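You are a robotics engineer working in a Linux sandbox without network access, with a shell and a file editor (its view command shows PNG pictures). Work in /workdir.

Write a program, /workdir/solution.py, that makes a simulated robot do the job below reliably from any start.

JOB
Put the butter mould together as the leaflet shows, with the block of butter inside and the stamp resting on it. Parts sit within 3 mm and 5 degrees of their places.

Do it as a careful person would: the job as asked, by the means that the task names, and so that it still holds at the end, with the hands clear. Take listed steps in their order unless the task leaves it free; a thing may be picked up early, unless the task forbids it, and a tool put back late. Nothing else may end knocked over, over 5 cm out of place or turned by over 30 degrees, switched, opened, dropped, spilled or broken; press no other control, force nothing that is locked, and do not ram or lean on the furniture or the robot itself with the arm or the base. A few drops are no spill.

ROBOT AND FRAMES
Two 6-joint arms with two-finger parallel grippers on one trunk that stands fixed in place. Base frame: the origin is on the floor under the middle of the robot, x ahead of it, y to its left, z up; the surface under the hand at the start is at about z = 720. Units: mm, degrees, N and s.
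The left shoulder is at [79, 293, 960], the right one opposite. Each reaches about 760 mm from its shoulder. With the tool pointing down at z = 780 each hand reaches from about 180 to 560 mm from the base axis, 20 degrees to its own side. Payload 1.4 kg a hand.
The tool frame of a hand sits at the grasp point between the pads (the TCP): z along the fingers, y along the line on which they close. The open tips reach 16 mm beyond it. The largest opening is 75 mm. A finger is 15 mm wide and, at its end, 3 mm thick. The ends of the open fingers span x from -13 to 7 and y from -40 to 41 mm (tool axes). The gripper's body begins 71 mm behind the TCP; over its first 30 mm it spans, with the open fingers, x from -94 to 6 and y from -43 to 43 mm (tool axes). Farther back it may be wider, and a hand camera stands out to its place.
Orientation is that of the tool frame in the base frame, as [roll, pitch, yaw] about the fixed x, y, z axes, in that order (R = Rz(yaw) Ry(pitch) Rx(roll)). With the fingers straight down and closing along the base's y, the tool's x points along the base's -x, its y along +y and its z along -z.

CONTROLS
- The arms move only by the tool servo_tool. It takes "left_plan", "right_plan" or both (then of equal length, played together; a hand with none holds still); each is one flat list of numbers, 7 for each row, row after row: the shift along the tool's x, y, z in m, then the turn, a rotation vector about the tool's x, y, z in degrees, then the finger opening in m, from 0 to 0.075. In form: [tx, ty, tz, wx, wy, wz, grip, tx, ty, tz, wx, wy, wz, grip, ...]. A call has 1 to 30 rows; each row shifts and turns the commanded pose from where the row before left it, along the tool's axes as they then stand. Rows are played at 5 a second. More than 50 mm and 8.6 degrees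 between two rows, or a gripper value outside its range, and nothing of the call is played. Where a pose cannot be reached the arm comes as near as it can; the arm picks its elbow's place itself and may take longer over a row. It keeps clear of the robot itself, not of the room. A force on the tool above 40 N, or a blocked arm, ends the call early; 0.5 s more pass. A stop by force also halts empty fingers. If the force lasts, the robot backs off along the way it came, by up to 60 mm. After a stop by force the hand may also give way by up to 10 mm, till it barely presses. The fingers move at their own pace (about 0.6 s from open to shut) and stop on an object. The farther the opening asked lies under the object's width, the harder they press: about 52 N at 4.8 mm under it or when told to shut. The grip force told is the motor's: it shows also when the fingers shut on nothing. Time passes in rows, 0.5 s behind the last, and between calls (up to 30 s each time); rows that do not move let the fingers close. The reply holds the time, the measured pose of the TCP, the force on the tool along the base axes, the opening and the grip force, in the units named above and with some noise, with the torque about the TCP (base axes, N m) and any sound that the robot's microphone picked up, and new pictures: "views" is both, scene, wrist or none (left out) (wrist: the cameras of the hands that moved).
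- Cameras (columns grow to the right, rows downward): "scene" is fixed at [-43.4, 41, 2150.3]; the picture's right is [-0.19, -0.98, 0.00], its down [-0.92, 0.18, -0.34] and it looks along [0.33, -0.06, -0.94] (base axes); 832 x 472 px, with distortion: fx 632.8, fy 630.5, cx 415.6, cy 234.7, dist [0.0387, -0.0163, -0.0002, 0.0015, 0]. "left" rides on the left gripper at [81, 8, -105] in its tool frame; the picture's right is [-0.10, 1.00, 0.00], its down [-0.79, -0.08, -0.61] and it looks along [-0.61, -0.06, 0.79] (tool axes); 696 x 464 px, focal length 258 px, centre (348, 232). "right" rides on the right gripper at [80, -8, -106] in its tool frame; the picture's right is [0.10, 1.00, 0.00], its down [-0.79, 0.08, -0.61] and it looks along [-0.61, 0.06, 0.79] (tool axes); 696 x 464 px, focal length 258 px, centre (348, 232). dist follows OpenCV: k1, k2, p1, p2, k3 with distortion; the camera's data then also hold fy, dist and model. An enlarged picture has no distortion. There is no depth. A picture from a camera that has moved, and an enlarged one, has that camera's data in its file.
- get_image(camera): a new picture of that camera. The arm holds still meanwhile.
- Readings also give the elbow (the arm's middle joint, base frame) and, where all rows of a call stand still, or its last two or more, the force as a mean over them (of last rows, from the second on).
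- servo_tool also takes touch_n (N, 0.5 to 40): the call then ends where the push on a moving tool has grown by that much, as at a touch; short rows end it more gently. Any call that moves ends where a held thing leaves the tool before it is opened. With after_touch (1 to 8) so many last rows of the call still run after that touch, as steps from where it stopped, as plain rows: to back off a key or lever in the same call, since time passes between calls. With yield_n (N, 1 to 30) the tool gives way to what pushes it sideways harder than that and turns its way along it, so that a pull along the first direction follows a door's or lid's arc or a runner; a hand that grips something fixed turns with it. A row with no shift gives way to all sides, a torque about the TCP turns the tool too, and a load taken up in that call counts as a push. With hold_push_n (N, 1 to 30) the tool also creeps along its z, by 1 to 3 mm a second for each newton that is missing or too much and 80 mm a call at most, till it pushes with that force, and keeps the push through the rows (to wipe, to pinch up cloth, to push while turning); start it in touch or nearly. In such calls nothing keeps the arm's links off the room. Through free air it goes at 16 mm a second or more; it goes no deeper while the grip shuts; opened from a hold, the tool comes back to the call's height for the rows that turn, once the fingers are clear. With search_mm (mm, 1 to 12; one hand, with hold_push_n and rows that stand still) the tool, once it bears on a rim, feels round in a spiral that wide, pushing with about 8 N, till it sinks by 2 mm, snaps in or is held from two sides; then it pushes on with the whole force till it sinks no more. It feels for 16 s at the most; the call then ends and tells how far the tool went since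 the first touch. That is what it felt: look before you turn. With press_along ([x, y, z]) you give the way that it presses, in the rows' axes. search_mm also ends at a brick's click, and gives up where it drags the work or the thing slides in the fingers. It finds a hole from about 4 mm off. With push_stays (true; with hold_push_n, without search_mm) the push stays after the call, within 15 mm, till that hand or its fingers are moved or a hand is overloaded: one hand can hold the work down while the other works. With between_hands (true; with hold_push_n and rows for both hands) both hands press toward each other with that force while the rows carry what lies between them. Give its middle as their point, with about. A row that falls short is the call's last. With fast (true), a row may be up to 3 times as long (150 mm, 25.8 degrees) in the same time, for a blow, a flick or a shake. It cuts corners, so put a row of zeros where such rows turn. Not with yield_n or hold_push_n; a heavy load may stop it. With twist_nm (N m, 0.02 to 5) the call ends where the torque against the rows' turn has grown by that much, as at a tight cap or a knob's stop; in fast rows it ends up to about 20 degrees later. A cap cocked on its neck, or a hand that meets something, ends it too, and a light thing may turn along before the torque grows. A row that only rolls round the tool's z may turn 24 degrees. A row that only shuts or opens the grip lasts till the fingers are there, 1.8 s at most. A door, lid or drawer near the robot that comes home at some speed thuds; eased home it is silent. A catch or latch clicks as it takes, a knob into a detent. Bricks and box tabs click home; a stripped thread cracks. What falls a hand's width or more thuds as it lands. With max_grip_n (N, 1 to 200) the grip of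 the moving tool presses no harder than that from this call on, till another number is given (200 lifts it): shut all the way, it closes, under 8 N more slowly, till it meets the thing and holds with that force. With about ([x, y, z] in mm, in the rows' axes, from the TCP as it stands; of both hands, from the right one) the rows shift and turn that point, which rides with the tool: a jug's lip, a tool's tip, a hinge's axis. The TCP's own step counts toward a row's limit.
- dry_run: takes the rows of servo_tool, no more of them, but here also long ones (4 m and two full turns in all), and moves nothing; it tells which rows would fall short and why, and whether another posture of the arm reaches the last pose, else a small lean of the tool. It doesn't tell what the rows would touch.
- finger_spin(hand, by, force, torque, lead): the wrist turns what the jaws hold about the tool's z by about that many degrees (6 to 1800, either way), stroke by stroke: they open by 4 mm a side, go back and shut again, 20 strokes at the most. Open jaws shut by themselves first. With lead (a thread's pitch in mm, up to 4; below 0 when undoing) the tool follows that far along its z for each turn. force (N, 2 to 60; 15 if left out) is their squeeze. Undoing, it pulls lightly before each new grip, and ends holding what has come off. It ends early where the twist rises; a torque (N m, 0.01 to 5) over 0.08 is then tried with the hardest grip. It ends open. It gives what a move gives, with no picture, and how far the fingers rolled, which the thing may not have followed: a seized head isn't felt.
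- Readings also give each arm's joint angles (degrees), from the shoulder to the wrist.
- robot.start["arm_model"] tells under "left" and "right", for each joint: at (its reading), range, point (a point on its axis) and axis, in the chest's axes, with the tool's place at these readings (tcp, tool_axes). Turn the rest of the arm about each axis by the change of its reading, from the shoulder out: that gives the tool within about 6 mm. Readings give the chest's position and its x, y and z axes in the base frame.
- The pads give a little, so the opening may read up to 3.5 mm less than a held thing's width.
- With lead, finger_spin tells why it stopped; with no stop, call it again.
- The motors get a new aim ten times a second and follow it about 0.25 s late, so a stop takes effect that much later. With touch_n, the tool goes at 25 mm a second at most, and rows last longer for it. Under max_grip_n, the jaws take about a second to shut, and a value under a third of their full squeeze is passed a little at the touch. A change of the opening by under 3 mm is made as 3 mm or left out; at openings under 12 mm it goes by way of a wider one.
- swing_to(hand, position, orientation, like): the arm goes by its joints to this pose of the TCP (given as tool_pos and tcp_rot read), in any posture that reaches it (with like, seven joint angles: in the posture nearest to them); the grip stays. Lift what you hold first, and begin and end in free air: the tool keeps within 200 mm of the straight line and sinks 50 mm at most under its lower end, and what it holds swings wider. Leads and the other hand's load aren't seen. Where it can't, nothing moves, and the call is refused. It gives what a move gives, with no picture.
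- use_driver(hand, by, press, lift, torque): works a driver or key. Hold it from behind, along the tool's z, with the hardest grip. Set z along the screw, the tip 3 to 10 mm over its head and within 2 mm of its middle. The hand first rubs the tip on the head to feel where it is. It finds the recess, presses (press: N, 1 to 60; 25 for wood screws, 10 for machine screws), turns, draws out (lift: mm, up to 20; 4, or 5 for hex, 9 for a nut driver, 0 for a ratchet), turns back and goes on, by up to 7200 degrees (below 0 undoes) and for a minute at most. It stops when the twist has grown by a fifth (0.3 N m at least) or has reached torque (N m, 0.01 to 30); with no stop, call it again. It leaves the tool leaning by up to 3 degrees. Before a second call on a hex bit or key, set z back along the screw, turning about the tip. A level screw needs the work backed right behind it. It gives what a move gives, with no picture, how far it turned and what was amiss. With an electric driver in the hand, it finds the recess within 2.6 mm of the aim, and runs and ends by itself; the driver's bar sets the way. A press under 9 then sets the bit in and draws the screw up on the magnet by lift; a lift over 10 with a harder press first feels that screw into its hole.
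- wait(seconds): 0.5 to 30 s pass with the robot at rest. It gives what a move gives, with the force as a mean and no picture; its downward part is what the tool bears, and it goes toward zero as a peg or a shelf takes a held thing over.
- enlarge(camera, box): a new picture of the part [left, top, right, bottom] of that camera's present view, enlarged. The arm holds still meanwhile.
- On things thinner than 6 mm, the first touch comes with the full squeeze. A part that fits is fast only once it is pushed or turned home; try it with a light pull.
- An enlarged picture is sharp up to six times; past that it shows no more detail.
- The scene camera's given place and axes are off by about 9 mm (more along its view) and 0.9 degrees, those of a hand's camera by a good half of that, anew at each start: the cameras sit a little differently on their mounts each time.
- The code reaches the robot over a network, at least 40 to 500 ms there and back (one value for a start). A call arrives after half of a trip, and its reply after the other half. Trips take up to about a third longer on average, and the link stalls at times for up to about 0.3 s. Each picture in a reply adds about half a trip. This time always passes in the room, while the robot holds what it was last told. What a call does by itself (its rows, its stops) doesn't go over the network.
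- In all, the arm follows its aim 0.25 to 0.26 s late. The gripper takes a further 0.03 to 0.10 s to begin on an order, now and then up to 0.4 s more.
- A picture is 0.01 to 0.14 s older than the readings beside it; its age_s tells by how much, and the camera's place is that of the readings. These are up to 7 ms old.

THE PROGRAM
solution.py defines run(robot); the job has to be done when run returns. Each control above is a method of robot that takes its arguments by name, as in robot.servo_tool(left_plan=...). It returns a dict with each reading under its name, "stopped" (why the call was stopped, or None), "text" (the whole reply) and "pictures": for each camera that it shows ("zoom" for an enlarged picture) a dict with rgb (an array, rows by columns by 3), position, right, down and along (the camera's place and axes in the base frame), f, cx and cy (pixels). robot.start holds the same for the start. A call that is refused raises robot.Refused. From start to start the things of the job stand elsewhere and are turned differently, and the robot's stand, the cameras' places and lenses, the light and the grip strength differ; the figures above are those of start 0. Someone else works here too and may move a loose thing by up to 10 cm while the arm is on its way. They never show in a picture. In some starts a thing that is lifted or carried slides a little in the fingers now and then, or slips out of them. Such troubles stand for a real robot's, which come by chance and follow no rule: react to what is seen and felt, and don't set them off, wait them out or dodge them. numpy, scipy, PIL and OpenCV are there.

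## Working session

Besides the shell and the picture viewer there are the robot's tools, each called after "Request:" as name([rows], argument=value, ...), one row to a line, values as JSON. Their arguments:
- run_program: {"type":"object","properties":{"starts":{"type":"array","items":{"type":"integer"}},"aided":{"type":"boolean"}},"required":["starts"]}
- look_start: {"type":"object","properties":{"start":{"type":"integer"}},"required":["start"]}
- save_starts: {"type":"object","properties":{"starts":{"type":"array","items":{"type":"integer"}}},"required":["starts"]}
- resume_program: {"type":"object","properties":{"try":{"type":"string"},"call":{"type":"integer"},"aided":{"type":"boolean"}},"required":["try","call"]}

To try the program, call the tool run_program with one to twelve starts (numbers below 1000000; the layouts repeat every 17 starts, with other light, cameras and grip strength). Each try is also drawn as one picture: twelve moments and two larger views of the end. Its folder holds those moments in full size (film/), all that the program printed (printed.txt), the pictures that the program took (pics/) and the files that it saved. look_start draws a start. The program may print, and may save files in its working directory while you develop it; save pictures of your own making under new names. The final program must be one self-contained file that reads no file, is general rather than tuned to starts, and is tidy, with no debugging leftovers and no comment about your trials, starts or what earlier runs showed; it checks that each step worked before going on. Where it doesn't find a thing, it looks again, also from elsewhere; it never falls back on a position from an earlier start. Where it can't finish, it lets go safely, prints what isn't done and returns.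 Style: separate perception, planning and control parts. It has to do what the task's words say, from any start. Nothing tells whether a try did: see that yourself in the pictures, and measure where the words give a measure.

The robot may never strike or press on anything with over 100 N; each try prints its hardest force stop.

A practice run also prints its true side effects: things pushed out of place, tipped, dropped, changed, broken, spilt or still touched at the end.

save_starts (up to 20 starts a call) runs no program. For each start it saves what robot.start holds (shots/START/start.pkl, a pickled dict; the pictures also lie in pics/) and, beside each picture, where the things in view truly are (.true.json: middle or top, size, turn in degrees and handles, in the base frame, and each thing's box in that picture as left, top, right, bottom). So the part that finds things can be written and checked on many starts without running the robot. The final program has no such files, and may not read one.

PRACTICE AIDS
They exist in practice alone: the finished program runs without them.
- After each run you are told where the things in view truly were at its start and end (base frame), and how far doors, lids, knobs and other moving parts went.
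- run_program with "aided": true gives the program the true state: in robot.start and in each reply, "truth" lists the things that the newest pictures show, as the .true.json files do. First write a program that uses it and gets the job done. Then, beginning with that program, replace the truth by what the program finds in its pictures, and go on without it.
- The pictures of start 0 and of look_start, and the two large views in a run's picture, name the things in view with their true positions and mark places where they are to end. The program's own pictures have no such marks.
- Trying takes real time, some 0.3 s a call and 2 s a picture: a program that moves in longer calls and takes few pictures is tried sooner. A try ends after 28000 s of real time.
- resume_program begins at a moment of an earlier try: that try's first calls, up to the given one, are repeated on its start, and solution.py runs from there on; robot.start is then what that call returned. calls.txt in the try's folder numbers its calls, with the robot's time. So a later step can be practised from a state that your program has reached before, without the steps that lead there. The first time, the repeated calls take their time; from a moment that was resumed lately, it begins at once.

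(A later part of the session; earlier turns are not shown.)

```bash
cd /workdir; wc -l src/*.py; cat src/90_job.py
```

```text
    10 src/00_head.py
   109 src/10_geometry.py
    78 src/20_shape.py
    56 src/22_linkage.py
    52 src/24_hand.py
    30 src/25_room.py
   199 src/26_parts.py
   275 src/30_fit.py
   185 src/35_detect.py
   444 src/40_world.py
    69 src/60_routes.py
   420 src/62_plan.py
   127 src/70_arm.py
   345 src/80_skills.py
   116 src/90_job.py
  2515 total
# ----------------------------------------------------------------------------
# The job
# ----------------------------------------------------------------------------

class Job:
    """Works through the leaflet's steps, and starts anew from what it sees when one goes wrong."""

    MOST_CARRIES, MOST_REPEATS = 50, 5

    def __init__(self, robot):
        self.robot, self.skills, self.mishaps = robot, Skills(robot), collections.Counter()
        self.world, self.planner = self.skills.world, self.skills.planner
        self.uncalibrated = [side for side in self.world.hands if not self.world.calibrate(self.world.cameras[side])]
        self.unsettled, self.in_doubt, self.tries = True, True, 0
        self.troubles = (Mishap, robot.Refused, np.linalg.LinAlgError)

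    def run(self):
        for _ in range(self.MOST_CARRIES):
            try:
                if not self._advance():
                    break
            except self.troubles as mishap:
                print(f"Trouble: {mishap}")
                self.unsettled, self.in_doubt = True, self.in_doubt or not isinstance(mishap, Surprise)
                stage = str(mishap), len(self.world.loose_parts())
                self.mishaps[stage] += 1
                if self.mishaps[stage] > self.MOST_REPEATS:
                    break
        self._withdraw()
        self._report()

    def _advance(self):
        """Makes the next carry; tells whether there was one to make."""
        if self.unsettled:
            self._step_back()
        self._locate()
        held = self.world.held()
        self.tries = self.tries + 1 if held else 0
        carry = self.planner.onward(held, may_seat=self.tries < 2) if held else self.planner.next_carry()
        if carry is None:
            self.skills.inspect()
            return False
        if not np.isfinite(carry.cost):
            for part in self.world.loose_parts():
                if part.handled and part is not held:
                    self.world.lose(part)
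            raise Mishap("no hand has a way to make the next step")
        if not held:
            self._begin(carry)
        if self.world.held():
            self.skills.deliver(carry)
        return True

    def _begin(self, carry):
        try:
            (self.skills.shove if carry.held is None else self.skills.take)(carry)
        except Mishap as mishap:
            if not isinstance(mishap, Surprise):
                self.planner.discourage(carry)
            raise

    def _step_back(self):
        """Frees the hands from whatever they were doing; a part stays in the fingers."""
        held = self.world.held()
        if held and not held.kind.fit:
            self.skills.let_go(held)
        for side in self.world.hands:
            self.skills.rise(side)
        for side, arm in self.skills.arms.items():
            if arm.adrift:
                self.skills.park(side)
        self.unsettled = False

    def _missing(self):
        return [thing for thing in self.world.lost() if thing is self.world.base or thing.kind.fit or self.world.borne_by(thing)]

    def _locate(self):
        """Checks all places after a mishap, and finds what is lost: from the posts, then from one lookout after another."""
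        world, skills = self.world, self.skills
        if not self._missing() and (world.held() or not self.in_doubt):
            return
        skills.park_both()
        self.in_doubt = False
        self.uncalibrated = [side for side in self.uncalibrated if not world.calibrate(world.whole_view(side))]
        world.survey()
        for posture, side in itertools.product(LOOKOUTS, world.hands):
            if self._missing():
                skills.park(other(side))
                skills.travel(side, posture)
                world.survey()
        world.note_ground()
        if self._missing():
            raise Mishap(f"the {self._missing()[0].name} is nowhere to be seen")

    def _withdraw(self):
        """Puts down what is still held and takes both hands clear."""
        for last_try in (False, False, True, True):
            try:
                self._step_back()
                held = self.world.held()
                carry = held and self.planner.onward(held, may_seat=False)
                if carry and np.isfinite(carry.cost) and not last_try:
                    self.skills.deliver(carry)
                elif held:
                    self.skills.set_down(held)
                return self.skills.park_both()
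            except self.troubles as mishap:
                print(f"Trouble: {mishap}")

    def _report(self):
        undone = [part.name for part in self.world.loose_parts()]
        print("Not in place: " + ", ".join(undone) if undone else "The mould is put together.")


def run(robot):
    Job(robot).run()
```

```bash
cd /workdir; cat src/80_skills.py
```

```text
class Mishap(Exception):
    """A step did not go as planned."""


class Surprise(Mishap):
    """A step was given up because things are not as its plan took them to be."""


class Skills:
    """What the hands can do, each step with its check."""

    ATTEMPTS = 5        # to get a part into its seat with one hold
    STRONG = 200.0      # no limit on the grip
    LEAST_SQUEEZE = 1.6     # N: enough to carry the butter
    SHOVE_FORCE = 1.0       # N: about what it takes to slide a part
    BITES = (1.55, 2.55, 3.55, 4.55)    # how far under a soft thing's width the fingers are sent, one try after another

    def __init__(self, robot):
        self.arms = {side: Arm(robot, side) for side in ("left", "right")}
        self.world = World(robot, self.arms)
        self.router, self.planner, self.held_width = Router(self.world), Planner(self.world), 0.0

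    # Moving

    def _follow(self, side, path, speed=30.0, free=True):
        arm, hand = self.arms[side], self.world.hands[side]
        done = arm.follow(np.array(path) - hand.link.value, speed, free)
        self.world.follow_arm(arm, not free)
        for load in self.world.borne_by(hand):
            if hand.width < 0.6 * self.held_width or arm.squeeze < 0.4 * self.LEAST_SQUEEZE:
                self.world.lose(load)
                raise Mishap(f"the {load.name} left the fingers")
        if not done:
            raise Mishap(f"the {side} arm was stopped: {arm.reply['stopped'] or 'out of reach'}")

    def travel(self, side, goal):
        path = self.router.route(side, goal)
        if path is None:
            raise Mishap(f"the {side} arm has no free way")
        self._follow(side, path)

    def _travel_to(self, side, tool):
        self.travel(side, self.router.within_reach(side, tool))

    def park(self, side):
        arm = self.arms[side]
        if np.abs(self.world.hands[side].joints - POST).max() > 8:
            self.travel(side, POST)
        if arm.adrift:
            arm.anchor()
            self.world.follow_arm(arm, False)

    def park_both(self):
        for hand in sorted(self.world.hands.values(), key=lambda hand: len(self.world.borne_by(hand))):
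            self.park(hand.name)

    def _glide(self, side, tools, speed=8.0, free=False):
        """Moves the tool on straight lines through some poses."""
        tools, dense = [self.world.hands[side].pose] + list(tools), []
        for start, end in zip(tools, tools[1:]):
            count = 1 + int(np.linalg.norm(end[:3, 3] - start[:3, 3]) / 25)
            dense += [between(start, end, (step + 1) / count) for step in range(count)]
        self._follow(side, self.router.within_reach(side, np.array(dense)), speed, free)

    def _settle(self, side, tool, point, tolerance, free=True):
        """Comes down to a pose from just above, again until a point on the tool is within tolerance."""
        hand, bias = self.world.hands[side], np.zeros(3)
        wanted = apply(hand.linkage.forward(self.router.within_reach(side, tool)), point)
        for again in range(5):
            path = self.router.within_reach(side, shift(*-bias) @ shift(z=(10, 0)) @ tool)
            if again:
                self._follow(side, path[:1], 5)
            self._follow(side, path, 5, free)
            miss = (apply(hand.pose, point) - wanted) * (1, 1, 0.6 * free)
            if np.linalg.norm(miss) < tolerance:
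                return
            bias += 0.0 if free else 0.5 * miss

    def _grip(self, side, opening, force=STRONG):
        self.arms[side].grip(float(opening), force)
        self.world.follow_arm(self.arms[side], False)

    def _close(self, side, kind, width):
        """Shuts the fingers on a thing, on a soft one just far enough to hold it; tells whether they have it."""
        arm = self.arms[side]
        for opening in width - np.array(self.BITES) if kind.soft else [0]:
            self._grip(side, opening, kind.force)
            if abs(arm.width - width + 1) < 4 and arm.squeeze > self.LEAST_SQUEEZE:
                return True
            self._grip(side, min(width + kind.play, FULL_OPENING))
        return False

    def _open(self, hand, opening, force):
        """Opens the fingers. Where they spread against something, they come off it and go a little higher."""
        for _ in range(3):
            self._grip(hand.name, opening)
            if hand.width > opening - 2:
                return
            self._grip(hand.name, max(hand.width - 3, 0), force)
            self._glide(hand.name, [shift(z=4) @ hand.pose], 5)

    def rise(self, side):
        """Takes a hand, with whatever it holds, straight up from the work."""
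        hand = self.world.hands[side]
        if not self.world.borne_by(hand) and hand.width < 6:
            self._grip(side, 10)
        if hand.pose[2, 3] < TABLE + 160:
            self._glide(side, [shift(z=TABLE + 170 - hand.pose[2, 3]) @ hand.pose])

    # Looking

    def _see(self, side, thing):
        """Brings the belief about a thing up to date; a thing that is not found near its place is lost."""
        world, place, held = self.world, thing.root.pose, thing is self.world.held()
        for camera, factor in ((side, 0), (side, 12), (other(side), 5)):
            world.loosen(thing.root, factor)
            support = world.look(camera, world.family(thing))[thing] or 0
            if not held and offset(thing.root.pose, place)[0] > 20:
                world.lose(thing.root)
                raise Surprise(f"the {thing.root.name} has moved")
            if support > (world.GOOD_FIT if factor else world.SURE_FIT):
                return
        if not held:
            world.lose(thing)
        raise Surprise(f"the {thing.name} is not where it was")

    def _see_mould(self, side, part, seat):
        """Looks at a part and the mould with both hands' cameras; gives the part's supports."""
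        world, base = self.world, self.world.base
        things = list(dict.fromkeys(world.family(base) + [part]))
        focus = np.vstack([part.corners, apply(base.pose @ seat, part.shape.corners)])
        looks = [world.look(other(side), things, np.vstack([focus, base.corners])), world.look(side, things, focus)]
        if max(look[base] or 0 for look in looks) < world.GOOD_FIT:
            self._see(side, base)
        return [look[part] for look in looks if look[part] is not None]

    def _see_held(self, side, part, seat, doubt):
        """Looks at a held part and the mould, both of which may have shifted."""
        self.world.loosen(part, doubt)
        self.world.jostle(self.world.base, doubt)
        if max(self._see_mould(side, part, seat), default=0) < self.world.SURE_FIT:
            self._see(side, part)

    def inspect(self):
        """Takes the hands away and makes sure that every part that shows is still in its seat."""
        world = self.world
        self.park_both()
        world.jostle(world.base, 2)
        self._see("left", world.base)
        looks = [world.look(camera, world.family(world.base)) for camera in world.cameras]
        for part in world.borne_by(world.base):
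            if max((look[part] for look in looks if look[part] is not None), default=1) < world.GOOD_FIT:
                world.lose(part)
                raise Mishap(f"the {part.name} is not in its seat")

    # Taking and letting go

    def _reach_for(self, carry, opening):
        """Brings an open hand down to its pose on a thing, by sight; gives the twist by which it is off."""
        world, thing, side = self.world, carry.thing, carry.side
        hand, planned = world.hands[side], thing.pose

        def tool(share=0.0):
            return hover(thing.pose @ carry.taken, share)

        def see():
            self._see(side, thing)
            if (offset(thing.pose, planned) > (30, 15)).any():
                raise Surprise(f"the {thing.name} lies otherwise than thought")

        if thing is not world.held():
            self.park(other(side))
        if thing.kind.soft:
            self._grip(side, 0)     # the fingers move in whole millimetres, which count exactly from here
        self._grip(side, opening)
        self._travel_to(side, tool(1))
        world.jostle(thing, 3)
        if thing.handled and thing.kind.reversible and thing.parent is None:
            world.confirm(thing, [side, other(side)])
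        see()
        self._glide(side, [tool(0.5)], 12, free=True)
        see()
        for tolerance in (3.5, 4.5, 6):
            self._settle(side, tool(0.38), PAD, np.clip(0.3 * (hand.width - carry.width), 1.4, 2.0))
            self._glide(side, [tool()], 6)
            see()
            found = to_twist(inverse(tool()) @ hand.pose)
            if math.hypot(0.7 * found[0], found[2]) < tolerance:
                return found
            self._glide(side, [tool(0.38)], 6)
        raise Mishap(f"the fingers did not get down to the {thing.name}")

    def shove(self, carry):
        """Pushes a part along with the fingertips; it then has to be found anew."""
        part, hand, move = carry.thing, self.world.hands[carry.side], carry.place @ inverse(carry.thing.pose)
        self._reach_for(carry, carry.width)
        tool, force, part.handled = part.pose @ carry.taken, self.SHOVE_FORCE * move[:3, 3] / np.linalg.norm(move[:3, 3]), True
        path = self.router.within_reach(hand.name, slide_path(tool, move @ tool))
        self.world.lose(part)
        self._follow(hand.name, [joints + hand.linkage.give(joints, TIP, force) for joints in path], 6, free=False)
        self._glide(hand.name, [hover(hand.pose)])

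    def take(self, carry):
        """Closes a hand on a thing; a part is then lifted clear, or left by the other hand if that has it."""
        world, thing, side, giver = self.world, carry.thing, carry.side, carry.thing.parent
        hand, found = world.hands[side], self._reach_for(carry, min(carry.width + thing.kind.play, FULL_OPENING))
        if not self._close(side, thing.kind, carry.width):
            raise Mishap(f"the fingers did not close on the {thing.name}")
        self.held_width, bearers = hand.width, {one.root for one in world.touching(thing)}
        world.put(thing, hand, inverse(carry.held @ from_twist(found * (1, 0, 1, 0, 1, 0))), thing.kind.hold, 2)
        if not thing.kind.fit:
            return
        if isinstance(giver, Hand):
            self._grip(giver.name, FULL_OPENING)
            self._glide(giver.name, [giver.pose @ shift(z=-60)])
        else:
            self._glide(side, [shift(z=self.planner.lift(thing)) @ hand.pose], 6)
        for bearer in bearers:
            world.jostle(bearer, 2)
        self._see(side, thing)

    def let_go(self, thing, parent=None):
        """Opens the hand that holds a thing and backs it off. The thing is then borne by `parent`, or by the table."""
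        world, hand = self.world, thing.parent
        self.arms[hand.name].relax()
        self._open(hand, release_opening(hand.width + 2), thing.kind.force)
        if parent:
            world.put(thing, parent, inverse(parent.pose) @ thing.pose, LEANING, 2)
        else:
            world.put(thing, None, lying_pose(thing.kind, thing.pose), LYING, 4)
        self._glide(hand.name, [shift(z=22) @ hand.pose @ shift(z=-25)])

    # Putting down

    def deliver(self, carry):
        """Brings a held thing to its seat, to the other hand or to its place on the table."""
        if carry.seat is not None:
            return self._insert(carry.thing, carry.side, carry.seat)
        thing, side = carry.thing, carry.side
        if carry.sequel:
            self.park(other(side))
            self._travel_to(side, carry.place @ inverse(thing.link.value))
            self.take(carry.sequel)
            return self.deliver(carry.sequel)
        if thing.kind.fit:
            self._travel_to(side, shift(z=Planner.LIFT + 10) @ carry.place @ inverse(thing.link.value))
            self.world.loosen(thing, 2)
            self.world.look(side, [thing] + self.world.known_near(thing))
            self._glide(side, shift(z=(8, -5)) @ carry.place @ inverse(thing.link.value), 5)
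        else:
            self._glide(side, slide_path(thing.pose, carry.place) @ inverse(thing.link.value))
        self.let_go(thing)
        self._see(side, thing)

    def set_down(self, part):
        """Lowers a part onto whatever is under it, and lets it go."""
        hand, depths = part.parent, np.arange(2, 500, 2)
        balls = np.vstack([placed_balls(part.pose, part.shape.balls), hand_balls(hand.pose, hand.width)])
        gaps = clearance(placed_balls(shift(z=-depths), balls), [TABLE_SOLID] + self.world.solids([part]))
        self._glide(hand.name, [shift(z=-depths[np.argmax(gaps < 0)]) @ hand.pose])
        self.let_go(part)

    def _tool_for(self, part, place):
        """The tool's pose that brings a held part to a place in the base's frame."""
        return self.world.base.pose @ place @ inverse(part.link.value)

    def _height(self, part, seat, pick=max):
        """How far the corners of a part lie above where they would in a seat: at the most, or at the least."""
        return pick(apply(inverse(seat) @ inverse(self.world.base.pose) @ part.pose, part.shape.corners)[:, 2]
                    - part.shape.corners[:, 2])

    def _insert(self, part, side, seat):
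        world, fit = self.world, part.kind.fit
        self.park(other(side))
        self._travel_to(side, self._tool_for(part, shift(z=fit.rim + 32) @ seat))
        for attempt in range(self.ATTEMPTS):
            self._see_held(side, part, seat, 2.5)
            ways = self.planner.entries(part, seat)
            if not ways:
                break
            landing, *steps = ways[attempt % len(ways)][1]
            self._land(part, side, seat, landing)
            self._feel_along(part, side, seat, steps)
            if self._push_home(part, side, seat) and self._centre(part, side, seat):
                self.let_go(part, world.base)
                return self._check_seated(part, side, seat)
            self._glide(side, [shift(z=fit.rim + 22 - self._height(part, seat, min)) @ world.hands[side].pose], 6)
        raise Mishap(f"the {part.name} does not go in as it is held")

    def _land(self, part, side, seat, step):
        """Sets a part's leading corner lightly into the gap that it is to enter."""
        for height in (13, 0, 0, 0):
            self._settle(side, self._tool_for(part, shift(z=height) @ step.place), apply(part.link.value, step.point),
                         2.0 if height else 1.0, free=height > 0)
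            self._see_held(side, part, seat, 0.3)
            miss = apply(inverse(self.world.base.pose) @ part.pose, step.point) - apply(step.place, step.point)
            if not height and np.linalg.norm(miss * (1, 1, 0.15)) < 1.5:
                return

    def _feel_along(self, part, side, seat, steps):
        """Takes a part through some steps in which it bears on the mould, and then looks where both have got to."""
        linkage, axes, path = part.parent.linkage, self.world.base.pose[:3, :3], []
        for step in steps:
            joints = self.router.within_reach(side, self._tool_for(part, step.place))
            path.append(joints + linkage.give(joints, apply(part.link.value, step.point), axes @ step.force))
        self._follow(side, path, 5, free=False)
        self._see_held(side, part, seat, 2.0)

    def _push_home(self, part, side, seat):
        """Lowers a part that has entered the mould, rocking it where it sticks; tells whether it got there."""
        fit, last = part.kind.fit, self.planner.release_height(part, seat)
        height, stalls, stuck = self._height(part, seat), 0, False
        while height > 1.1 * last + 2.5:
            if height > fit.rim - 3.5 or stalls > 2:
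                return False
            self._feel_along(part, side, seat, lowering_steps(fit, seat, height, last, stuck))
            before, height = height, self._height(part, seat)
            stuck = height > before - 3
            stalls += stuck
        return True

    def _centre(self, part, side, seat):
        """Brings a part that has room to spare to the middle of its seat; tells whether it is still home."""
        for _ in range(3 * part.kind.fit.roomy):
            x, y, height = apply(inverse(self.world.base.pose @ seat), part.pose[:3, 3])
            if math.hypot(x, y) < 1.3:
                break
            self._settle(side, self._tool_for(part, shift(z=height) @ seat), part.link.value[:3, 3], 0.8, free=False)
            self._see_held(side, part, seat, 0.3)
        return self._push_home(part, side, seat)

    def _check_seated(self, part, side, seat):
        """Makes sure that a released part lies in its seat; otherwise notes where it does lie."""
        world, released = self.world, shift(z=-part.kind.fit.drop) @ part.link.value
        world.jostle(world.base, 1.5)
        world.put_in_seat(part, seat)
        if np.mean(self._see_mould(side, part, seat) or 0) > world.SURE_FIT:
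            return
        world.put(part, world.base, released, LEANING, 3)
        seen = max(self._see_mould(side, part, seat), default=0) > world.GOOD_FIT
        if seen and is_seated(part.link.value, seat):
            return world.put_in_seat(part, seat)
        if not seen:
            world.lose(part)
        raise Mishap(f"the {part.name} is not in its seat")
```

```bash
cd /workdir; cat src/40_world.py
```

```text
class JointLink(Link):
    """An arm. Its value is how far the true joint angles lie from the readings."""

    def __init__(self, linkage, reading):
        super().__init__(np.zeros(6))
        self.linkage, self.reading = linkage, reading

    def matrix(self):
        return self.linkage.forward(self.reading + self.value)

    def basis(self):
        return self.linkage.jacobian(self.reading + self.value)

    def moved(self, value, change):
        return value + change


class Hand(Body):
    """What is believed about one arm and its fingers."""

    def __init__(self, side, link):
        super().__init__(side, None, link)
        self.linkage, self.width = link.linkage, FULL_OPENING

    @property
    def joints(self):
        return self.link.reading + self.link.value

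    def solids(self, with_camera=True):
        return arm_solids(self.linkage, self.joints, self.width, with_camera)


# How freely a thing can shift (mm) and turn (degrees) where it is.
LYING = np.array([1, 1, 0.05, 0.02, 0.02, 0.6])
LEANING = np.array([1, 1, 1, 1.5, 1.5, 1])
TUMBLED = np.array([1, 1, 1, 2, 2, 2])
RACKED = np.array([1.5, 0.6, 0.15, 0.8, 0.15, 0.4])


class Thing(Body):
    """A thing of the job. Its parent is the hand, rack or base that bears it; None for the table."""

    def __init__(self, kind, link):
        super().__init__(kind.name, kind.shape, link)
        self.kind, self.freedom, self.seat, self.groove_votes = kind, LYING, None, 0.0
        self.lost, self.handled = True, False
        self.trail = np.zeros(3), np.inf    # where it was last known to be, and how far from there it is looked for

    @property
    def root(self):
        return self.parent if isinstance(self.parent, Thing) else self

    @property
    def solid(self):
        return self.pose, self.shape.solid

    @property
    def corners(self):
        return apply(self.pose, self.shape.corners)

    @property
    def pivot(self):
        """The axes, in its own frame, to which its freedom refers."""
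        if isinstance(self.parent, Hand):
            return inverse(self.link.value) @ shift(*PAD)
        return np.eye(4) if self.parent else pose(self.link.value[:3, :3].T)


def lying_pose(kind, place):
    """The pose on the table into which a thing sinks from a pose just over it."""
    rest = max(kind.rests, key=lambda rest: (place @ inverse(rest))[2, 2])
    level = place @ inverse(rest)
    return shift(level[0, 3], level[1, 3], TABLE) @ turn("z", heading(level)) @ rest


def is_seated(place, seat):
    return (offset(place, seat) < (3, 4)).all()


def grounded(shape, place):
    """A pose over the origin with the same rotation, and the shape's lowest corner at height 0."""
    rotation = pose(place[:3, :3])
    return shift(z=-apply(rotation, shape.corners)[:, 2].min()) @ rotation


def camera_pose(picture):
    left, _, right = np.linalg.svd(np.array([picture["right"], picture["down"], picture["along"]], float).T)
    return pose(left @ right, picture["position"])


class World:
    """Where the things, the hands and the cameras are believed to be."""

    JOINT_ERROR = np.array([0.8, 1.2, 1.5, 2.2, 2.2, 2.2])
    GOOD_FIT, SURE_FIT, CLEAR_FIT, PLAIN_FIT = 0.5, 0.68, 0.75, 0.82
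    FINEST_PIXEL = 0.28

    def __init__(self, robot, arms):
        self.robot, self.belief, self.rng = robot, Belief(), np.random.default_rng(0)
        pictures = robot.start["pictures"]
        chains = {"scene": [self.belief.add(Link(camera_pose(pictures["scene"])), (8, 8, 16, 1, 1, 1))]}
        self.hands, self.things, self.ground = {}, [], np.zeros((0, 3))
        for side, arm in arms.items():
            link = self.belief.add(JointLink(arm.linkage, arm.joints), self.JOINT_ERROR)
            mount = Link(inverse(link.matrix()) @ camera_pose(pictures[side]))
            self.hands[side], chains[side] = Hand(side, link), [link, self.belief.add(mount, (4, 4, 7, 0.4, 0.4, 0.4))]
        self.cameras = {name: View(name, pictures[name], chain) for name, chain in chains.items()}
        for kind in (BASE, LONG_RACK, SHORT_RACK, HOOP, LEAFLET, BUTTER, STAMP, SLAB):
            thing = self._add(kind)
            if kind in RACKS:
                board, spacing = RACKS[kind]
                for sign in (1, -1):
                    self.put(self._add(board), thing, shift(0, sign * spacing, RACK_FLOOR), RACKED, 1.5)
        self.base = self.all(BASE)[0]

    # What is where

    def _add(self, kind):
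        self.things.append(Thing(kind, self.belief.add(Link(np.eye(4)), np.zeros(6))))
        return self.things[-1]

    def all(self, kind):
        return [thing for thing in self.things if thing.kind is kind]

    def known(self):
        return [thing for thing in self.things if not thing.root.lost]

    def lost(self):
        return [thing for thing in self.things if thing.lost]

    def borne_by(self, body):
        return [thing for thing in self.things if thing.parent is body]

    def held(self):
        return next((thing for thing in self.things if isinstance(thing.parent, Hand)), None)

    def known_near(self, thing):
        """The other things that can show in a close picture of one."""
        return [one for one in self.known() if one is not thing and np.linalg.norm((one.pose - thing.pose)[:3, 3]) < 180]

    def touching(self, thing):
        balls = placed_balls(thing.pose, thing.shape.balls)
        return [one for one in self.known() if one is not thing and clearance(balls, [one.solid]) < 6]

    def family(self, thing):
        """A thing with what it stands in, and whatever else stands in that."""
        return [thing.root] + self.borne_by(thing.root)

    def loose_parts(self):
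        """The parts that are not in their seats, in the order of the steps."""
        return [part for kind in STEPS for part in self.all(kind) if part.seat is None]

    def open_seats(self, kind):
        taken = [part.seat for part in self.all(kind)]
        return [index for index, seat in enumerate(kind.fit.seats) if not any(a is b for a in seat for b in taken)]

    def solids(self, without=()):
        return [thing.solid for thing in self.known() if thing not in without]

    def occluders(self, camera, without=()):
        return self.solids(without) + [solid for side, hand in self.hands.items() for solid in hand.solids(side != camera)]

    def put(self, thing, parent, place, freedom, doubt=1.0):
        """Notes that a thing now lies at about `place` in its parent's frame."""
        thing.parent, thing.freedom, thing.lost, thing.seat = parent, np.asarray(freedom), False, None
        thing.shape, thing.handled = thing.kind.shape, thing.handled or bool(thing.kind.fit) and isinstance(parent, Hand)
        if thing.kind.soft and isinstance(parent, Hand):
            thing.shape = thing.shape.squeezed(np.abs(place[1, :3]).argmax(), parent.width)
        self.belief.reset(thing.link, place)
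        self.loosen(thing, doubt)

    def put_in_seat(self, part, seat):
        self.put(part, self.base, seat, part.kind.fit.slack)
        part.seat = seat

    def _note_if_seated(self, thing):
        """Allows for a part that has fallen, or was left, in a seat."""
        for index in self.open_seats(thing.kind) if thing.handled and not self.base.lost else ():
            for seat in thing.kind.fit.seats[index]:
                if is_seated(inverse(self.base.pose) @ thing.pose, seat):
                    self.put_in_seat(thing, seat)

    def turn_over(self, thing, axis, degrees):
        """Turns a thing's model about its middle; all that is known of its place is kept."""
        self.belief.attach(thing.link, thing.shape.turned(axis, degrees))
        self.loosen(thing, 1)

    def lose(self, thing):
        thing.trail = thing.pose[:3, 3], 200.0
        thing.parent, thing.lost, thing.seat = None, True, None
        for member in self.family(thing):
            member.groove_votes *= member.seat is not None

    def loosen(self, thing, factor):
        self.belief.loosen(thing.link, factor * thing.freedom, thing.pivot)

    def jostle(self, thing, factor):
        """Allows for a thing having been pushed about, along with what is seated in it."""
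        self.loosen(thing.root, factor)
        for member in self.borne_by(thing.root):
            if member.seat is None:
                self.loosen(member, 0.5)
            else:
                self.put_in_seat(member, member.seat)

    def follow_arm(self, arm, strained):
        """Takes an arm's new readings; the joints' errors change with its posture and its load."""
        hand = self.hands[arm.side]
        travel = np.abs(arm.joints - hand.link.reading)
        if travel.max() > 0.15:
            share = 0.1 + 0.1 * strained + 0.004 * (travel + travel.max())
            self.belief.loosen(hand.link, self.JOINT_ERROR * np.minimum(share, 0.6))
        hand.link.reading, hand.width = arm.joints, arm.width

    def note_ground(self):
        """Remembers where things have stood: between those places the table is known to be."""
        corners = np.vstack([self.ground] + [thing.corners for thing in self.known() if thing.parent is None])
        self.ground = corners[corners[:, 2] < TABLE + 15]

    # Pictures

    def whole_view(self, camera):
        return View(camera, self.robot.get_image(camera=camera)["pictures"][camera], self.cameras[camera].chain)

    def close_view(self, camera, points, margin):
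        """A new view, enlarged on some points with `margin` mm round them; None if they are out of sight."""
        whole = self.cameras[camera]
        seen = apply(inverse(whole.pose), points)
        pixels, pixel_size = whole.pixels(seen), max(np.median(seen[:, 2]), 50) / whole.focal[0]
        pad = 4 + margin / pixel_size
        low, high = np.maximum(pixels.min(axis=0) - pad, 0), np.minimum(pixels.max(axis=0) + pad, whole.size)
        if (high - low).min() < 8 or seen[:, 2].max() < 50:
            return None
        size = np.maximum(high - low, whole.size * np.clip(self.FINEST_PIXEL / pixel_size, 1 / 6, 1))
        low = np.clip((low + high - size) / 2, 0, whole.size - size)
        reply = self.robot.enlarge(camera=camera, box=[int(edge) for edge in np.r_[low, low + size]])
        return View(camera, reply["pictures"]["zoom"], whole.chain)

    def calibrate(self, view):
        """Finds how a hand's camera sits on its mount, from the fingers that it sees."""
        hand, prior = self.hands[view.camera], self.belief.save()
        fingers = Body("fingers", FingerOutline(hand.width), hand.link)
        (share, _), = fit_edges(self.belief, view, [fingers], list, self.rng)
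        if share < self.SURE_FIT:
            self.belief.restore(prior)
        self.belief.loosen(view.chain[1], (0.3, 0.3, 0.4, 0.1, 0.1, 0.1))
        return share >= self.SURE_FIT

    def _fit_once(self, view, things):
        supports, prior = {}, self.belief.save()
        while things:
            results = fit_edges(self.belief, view, things, lambda: self.occluders(view.camera), self.rng)
            supports.update({thing: share if count >= 15 else None for thing, (share, count) in zip(things, results)})
            good = [thing for thing in things if supports[thing] is None or supports[thing] >= self.GOOD_FIT]
            if len(good) == len(things):
                break
            self.belief.restore(prior)
            things = good
        return supports

    def fit(self, view, things):
        """Fits things to a view. Gives each one's support, or None where too little of it is in sight.

        Things that fit badly get a second chance with more freedom.
        """
        self.belief.loosen(view.chain[-1], (0.05, 0.05, 0.05, 0.02, 0.02, 0.02))
        prior = self.belief.save()
        supports = self._fit_once(view, things)
        doubtful = [thing for thing in things if supports[thing] is not None and supports[thing] < self.SURE_FIT]
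        if doubtful:
            first = self.belief.save()
            self.belief.restore(prior)
            for thing in doubtful:
                self.loosen(thing, 5)
            if view.camera in self.hands:
                self.belief.loosen(view.chain[0], 0.3 * self.JOINT_ERROR)
            second = self._fit_once(view, things)
            gains = {thing: (second[thing] or 0) - support for thing, support in supports.items() if support is not None}
            if sum(gains.values()) > 0.15 and any((second[thing] or 0) > self.SURE_FIT for thing in doubtful):
                return second
            self.belief.restore(first)
        return supports

    def _view_of(self, camera, things, focus=None):
        """A close view of some things, or of some points among them, as wide as the doubt about their places needs."""
        doubt = max(self.belief.spread(thing.chain, self.cameras[camera].chain)[:3].max() for thing in things)
        focus = np.vstack([thing.corners for thing in things]) if focus is None else focus
        return self.close_view(camera, focus, 8 + 2 * doubt)

    def look(self, camera, things, focus=None):
        """Takes a close picture of some things and brings the belief up to date with it."""
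        view = self._view_of(camera, things, focus)
        if view is None:
            return dict.fromkeys(things)
        supports = self.fit(view, things)
        for thing in things:
            if thing.kind is SIDE_BOARD and thing is not self.held() and (supports[thing] or 0) > self.GOOD_FIT:
                self._check_grooves(view, thing)
        return supports

    def _check_grooves(self, view, board):
        """Turns a side board's model round if the pictures, taken together, show the grooves on its other face."""
        board.groove_votes += groove_evidence(view, board.pose, self.occluders(view.camera, [board]))
        if board.groove_votes < -2:
            board.groove_votes *= -1
            self.turn_over(board, "z", 180)
            board.seat = None

    # Searching

    def colour_views(self, cameras):
        return [ColourMaps(self.whole_view(camera), self.occluders(camera)) for camera in cameras]

    def _template(self, thing, rest):
        return Template([(thing.kind, rest)] + [(one.kind, rest @ one.link.value) for one in self.borne_by(thing)], self.rng)

    def _standing_places(self, thing, pictures):
        rest = thing.kind.rests[0]
        template, ranked = self._template(thing, rest), []
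        for colours in pictures:
            colours.discount(self.occluders(colours.view.camera))
            ranked += [(score, (colours, place @ rest)) for score, place in template.likely_places(colours, self.rng)]
        return [candidate for score, candidate in sorted(ranked, key=lambda pair: -pair[0]) if score > 0.5]

    def _tumbled_places(self, part, pictures):
        layers = [([TABLE_SOLID], TABLE_TOP)] + [([one.solid], one.kind.material) for one in self.known() if one is not part]
        silhouettes = [Silhouette(colours, layers + [(self.occluders(colours.view.camera, self.things), WHITE)])
                       for colours in pictures]
        return tumbled_places(part.kind, silhouettes, *part.trail, self.rng)

    def _candidates(self, thing, pictures):
        """What the colours suggest for a lost thing: the picture, a pose, and the thing's freedom there."""
        if not thing.handled:
            for source, place in distinct(self._standing_places(thing, pictures), thing.shape)[:6]:
                yield source, place, LEANING if thing.kind in (BUTTER, LEAFLET) else LYING
        elif thing.kind is BUTTER and not self.base.lost:
            yield pictures[0], self.base.pose @ BUTTER.fit.seats[0][0], 0.3 * LYING
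        if thing.kind.fit and len(pictures) > 1:
            for source, place in distinct(self._tumbled_places(thing, pictures), thing.shape)[:8]:
                yield source, place, TUMBLED

    def _rating(self, thing, colours, supports):
        """How well the edges and the colours of a picture bear out a thing on the table; None if it is out of sight."""
        family, rest = self.family(thing), grounded(thing.shape, thing.pose)
        shares = [supports[member] for member in family if supports[member] is not None]
        match = self._template(thing, rest).match(colours, thing.pose @ inverse(rest), [member.solid for member in family],
                                                  self.occluders(colours.view.camera, family))
        return math.sqrt(np.mean(shares) * match) if shares and match is not None else None

    def _try_place(self, thing, source, place, freedom, pictures):
        """Fits a thing to all pictures, beginning at a place that one of them suggests; rates the outcome."""
        family, ratings = self.family(thing), []
        self.put(thing, None, place, freedom, 5)
        self.belief.loosen(thing.link, (80, 80, 0, 0, 0, 4), thing.pivot)
        self.belief.sighted(thing.chain, source.view.chain, 5 + np.ptp(thing.shape.corners) / 60)
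        for colours in sorted(pictures, key=lambda picture: picture is not source):
            prior = self.belief.save()
            rating = self._rating(thing, colours, self._fit_once(colours.view, family))
            ratings += [] if rating is None else [rating]
            if not ratings or ratings[0] < self.GOOD_FIT:
                return 0.0
            if colours is not source and (rating or 0) < self.SURE_FIT:
                self.belief.restore(prior)
        room = clearance(placed_balls(thing.pose, thing.shape.balls), self.solids(family))
        return (sum(ratings) + 0.5 * self.SURE_FIT) / (len(ratings) + 0.5) if room > -6 else 0.0

    def confirm(self, thing, cameras):
        """Rates a find on close pictures. These also tell it from poses that look the same from afar, and if it lies flat."""
        family, found, trials = self.family(thing), (thing.freedom, self.belief.save()), []
        views = list(filter(None, (self._view_of(camera, family) for camera in cameras)))
        for twin, flat in itertools.product((None, *thing.kind.twins), {False, thing.freedom is TUMBLED}):
            thing.freedom = found[0]
            self.belief.restore(found[1])
            if twin:
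                self.turn_over(thing, *twin)
            if thing.kind.reversible and thing.pose[:3, 2] @ (-0.5, 0, 1) < -0.1:
                self.turn_over(thing, "y", 180)
            if flat and (offset(lying_pose(thing.kind, thing.pose), thing.pose) > (18, 12)).any():
                continue
            if flat:
                self.put(thing, None, lying_pose(thing.kind, thing.pose), LYING, 5)
            supports = [share for share in (self.fit(view, family)[thing] for view in views) if share is not None] or [0]
            favour = abs(thing.pose[2, 2]) * (0.03 if thing.handled else 0.4) + 0.05 * flat + 0.02 * (not twin)
            trials.append((np.mean(supports) + favour, np.mean(sorted(supports)[-2:]), thing.freedom, self.belief.save()))
        _, support, thing.freedom, state = max(trials, key=lambda trial: trial[0])
        self.belief.restore(state)
        return support

    def find(self, thing, pictures, least=0.0):
        """Looks for a lost thing in pictures of one moment."""
        prior, trials = self.belief.save(), []
        for source, place, freedom in self._candidates(thing, pictures):
            rating = self._try_place(thing, source, place, freedom, pictures)
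            trials.append((rating, source, freedom, self.belief.save()))
            self.belief.restore(prior)
            if rating > self.PLAIN_FIT:
                break
        least_afar, least_close = (self.GOOD_FIT, self.CLEAR_FIT) if thing.handled else (self.SURE_FIT, self.GOOD_FIT)
        for rating, source, thing.freedom, state in sorted(trials, key=lambda trial: -trial[0])[:2]:
            self.belief.restore(state)
            cameras = [colours.view.camera for colours in pictures if thing.kind.fit or colours is source]
            if rating > max(least, least_afar) and self.confirm(thing, cameras) > least_close:
                self._note_if_seated(thing)
                return True
        self.belief.restore(prior)
        thing.lost, thing.trail = True, (thing.trail[0], 1.15 * thing.trail[1])
        return False

    def _line_up(self, colours):
        """Fits a picture to the known things and rates them. If they don't fit, what was learnt of the arm is dropped."""
        view, known = colours.view, self.known()
        for last_try in (view.camera not in self.hands, True):
            prior, supports = self.belief.save(), self.fit(view, known)
            ratings = {thing: self._rating(thing, colours, supports) for thing in known if thing.parent is None}
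            ratings = {thing: rating for thing, rating in ratings.items() if rating is not None}
            if ratings and np.percentile(list(ratings.values()), 75) > self.CLEAR_FIT:
                return ratings
            self.belief.restore(prior)
            if last_try or not ratings:
                return {}
            self.belief.reset(view.chain[0], np.zeros(6))
            self.belief.loosen(view.chain[0], self.JOINT_ERROR)

    def _reconsider(self, thing, pictures, ratings):
        """Gives up a place that no picture bears out. One that they bear out only fairly well may yield to a better."""
        if np.mean(ratings) > self.PLAIN_FIT - 0.04:
            return
        freedom = thing.freedom
        self.lose(thing)
        if max(ratings) > self.GOOD_FIT and not self.find(thing, pictures, np.mean(ratings) + 0.05):
            thing.freedom, thing.lost = freedom, False

    def survey(self):
        """Checks the known things and finds what it can. The scene camera's plain finds line the other cameras up."""
        pictures = self.colour_views(self.cameras)
        for thing in self.lost():
            if thing.kind in (BASE, HOOP, *RACKS):
                self.find(thing, pictures[:1], self.CLEAR_FIT)
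        ratings = [self._line_up(colours) for colours in pictures]
        for thing in self.known():
            self._reconsider(thing, pictures, [each[thing] for each in ratings if thing in each] or [1])
        for thing in self.lost():
            self.find(thing, pictures)
        return pictures
```

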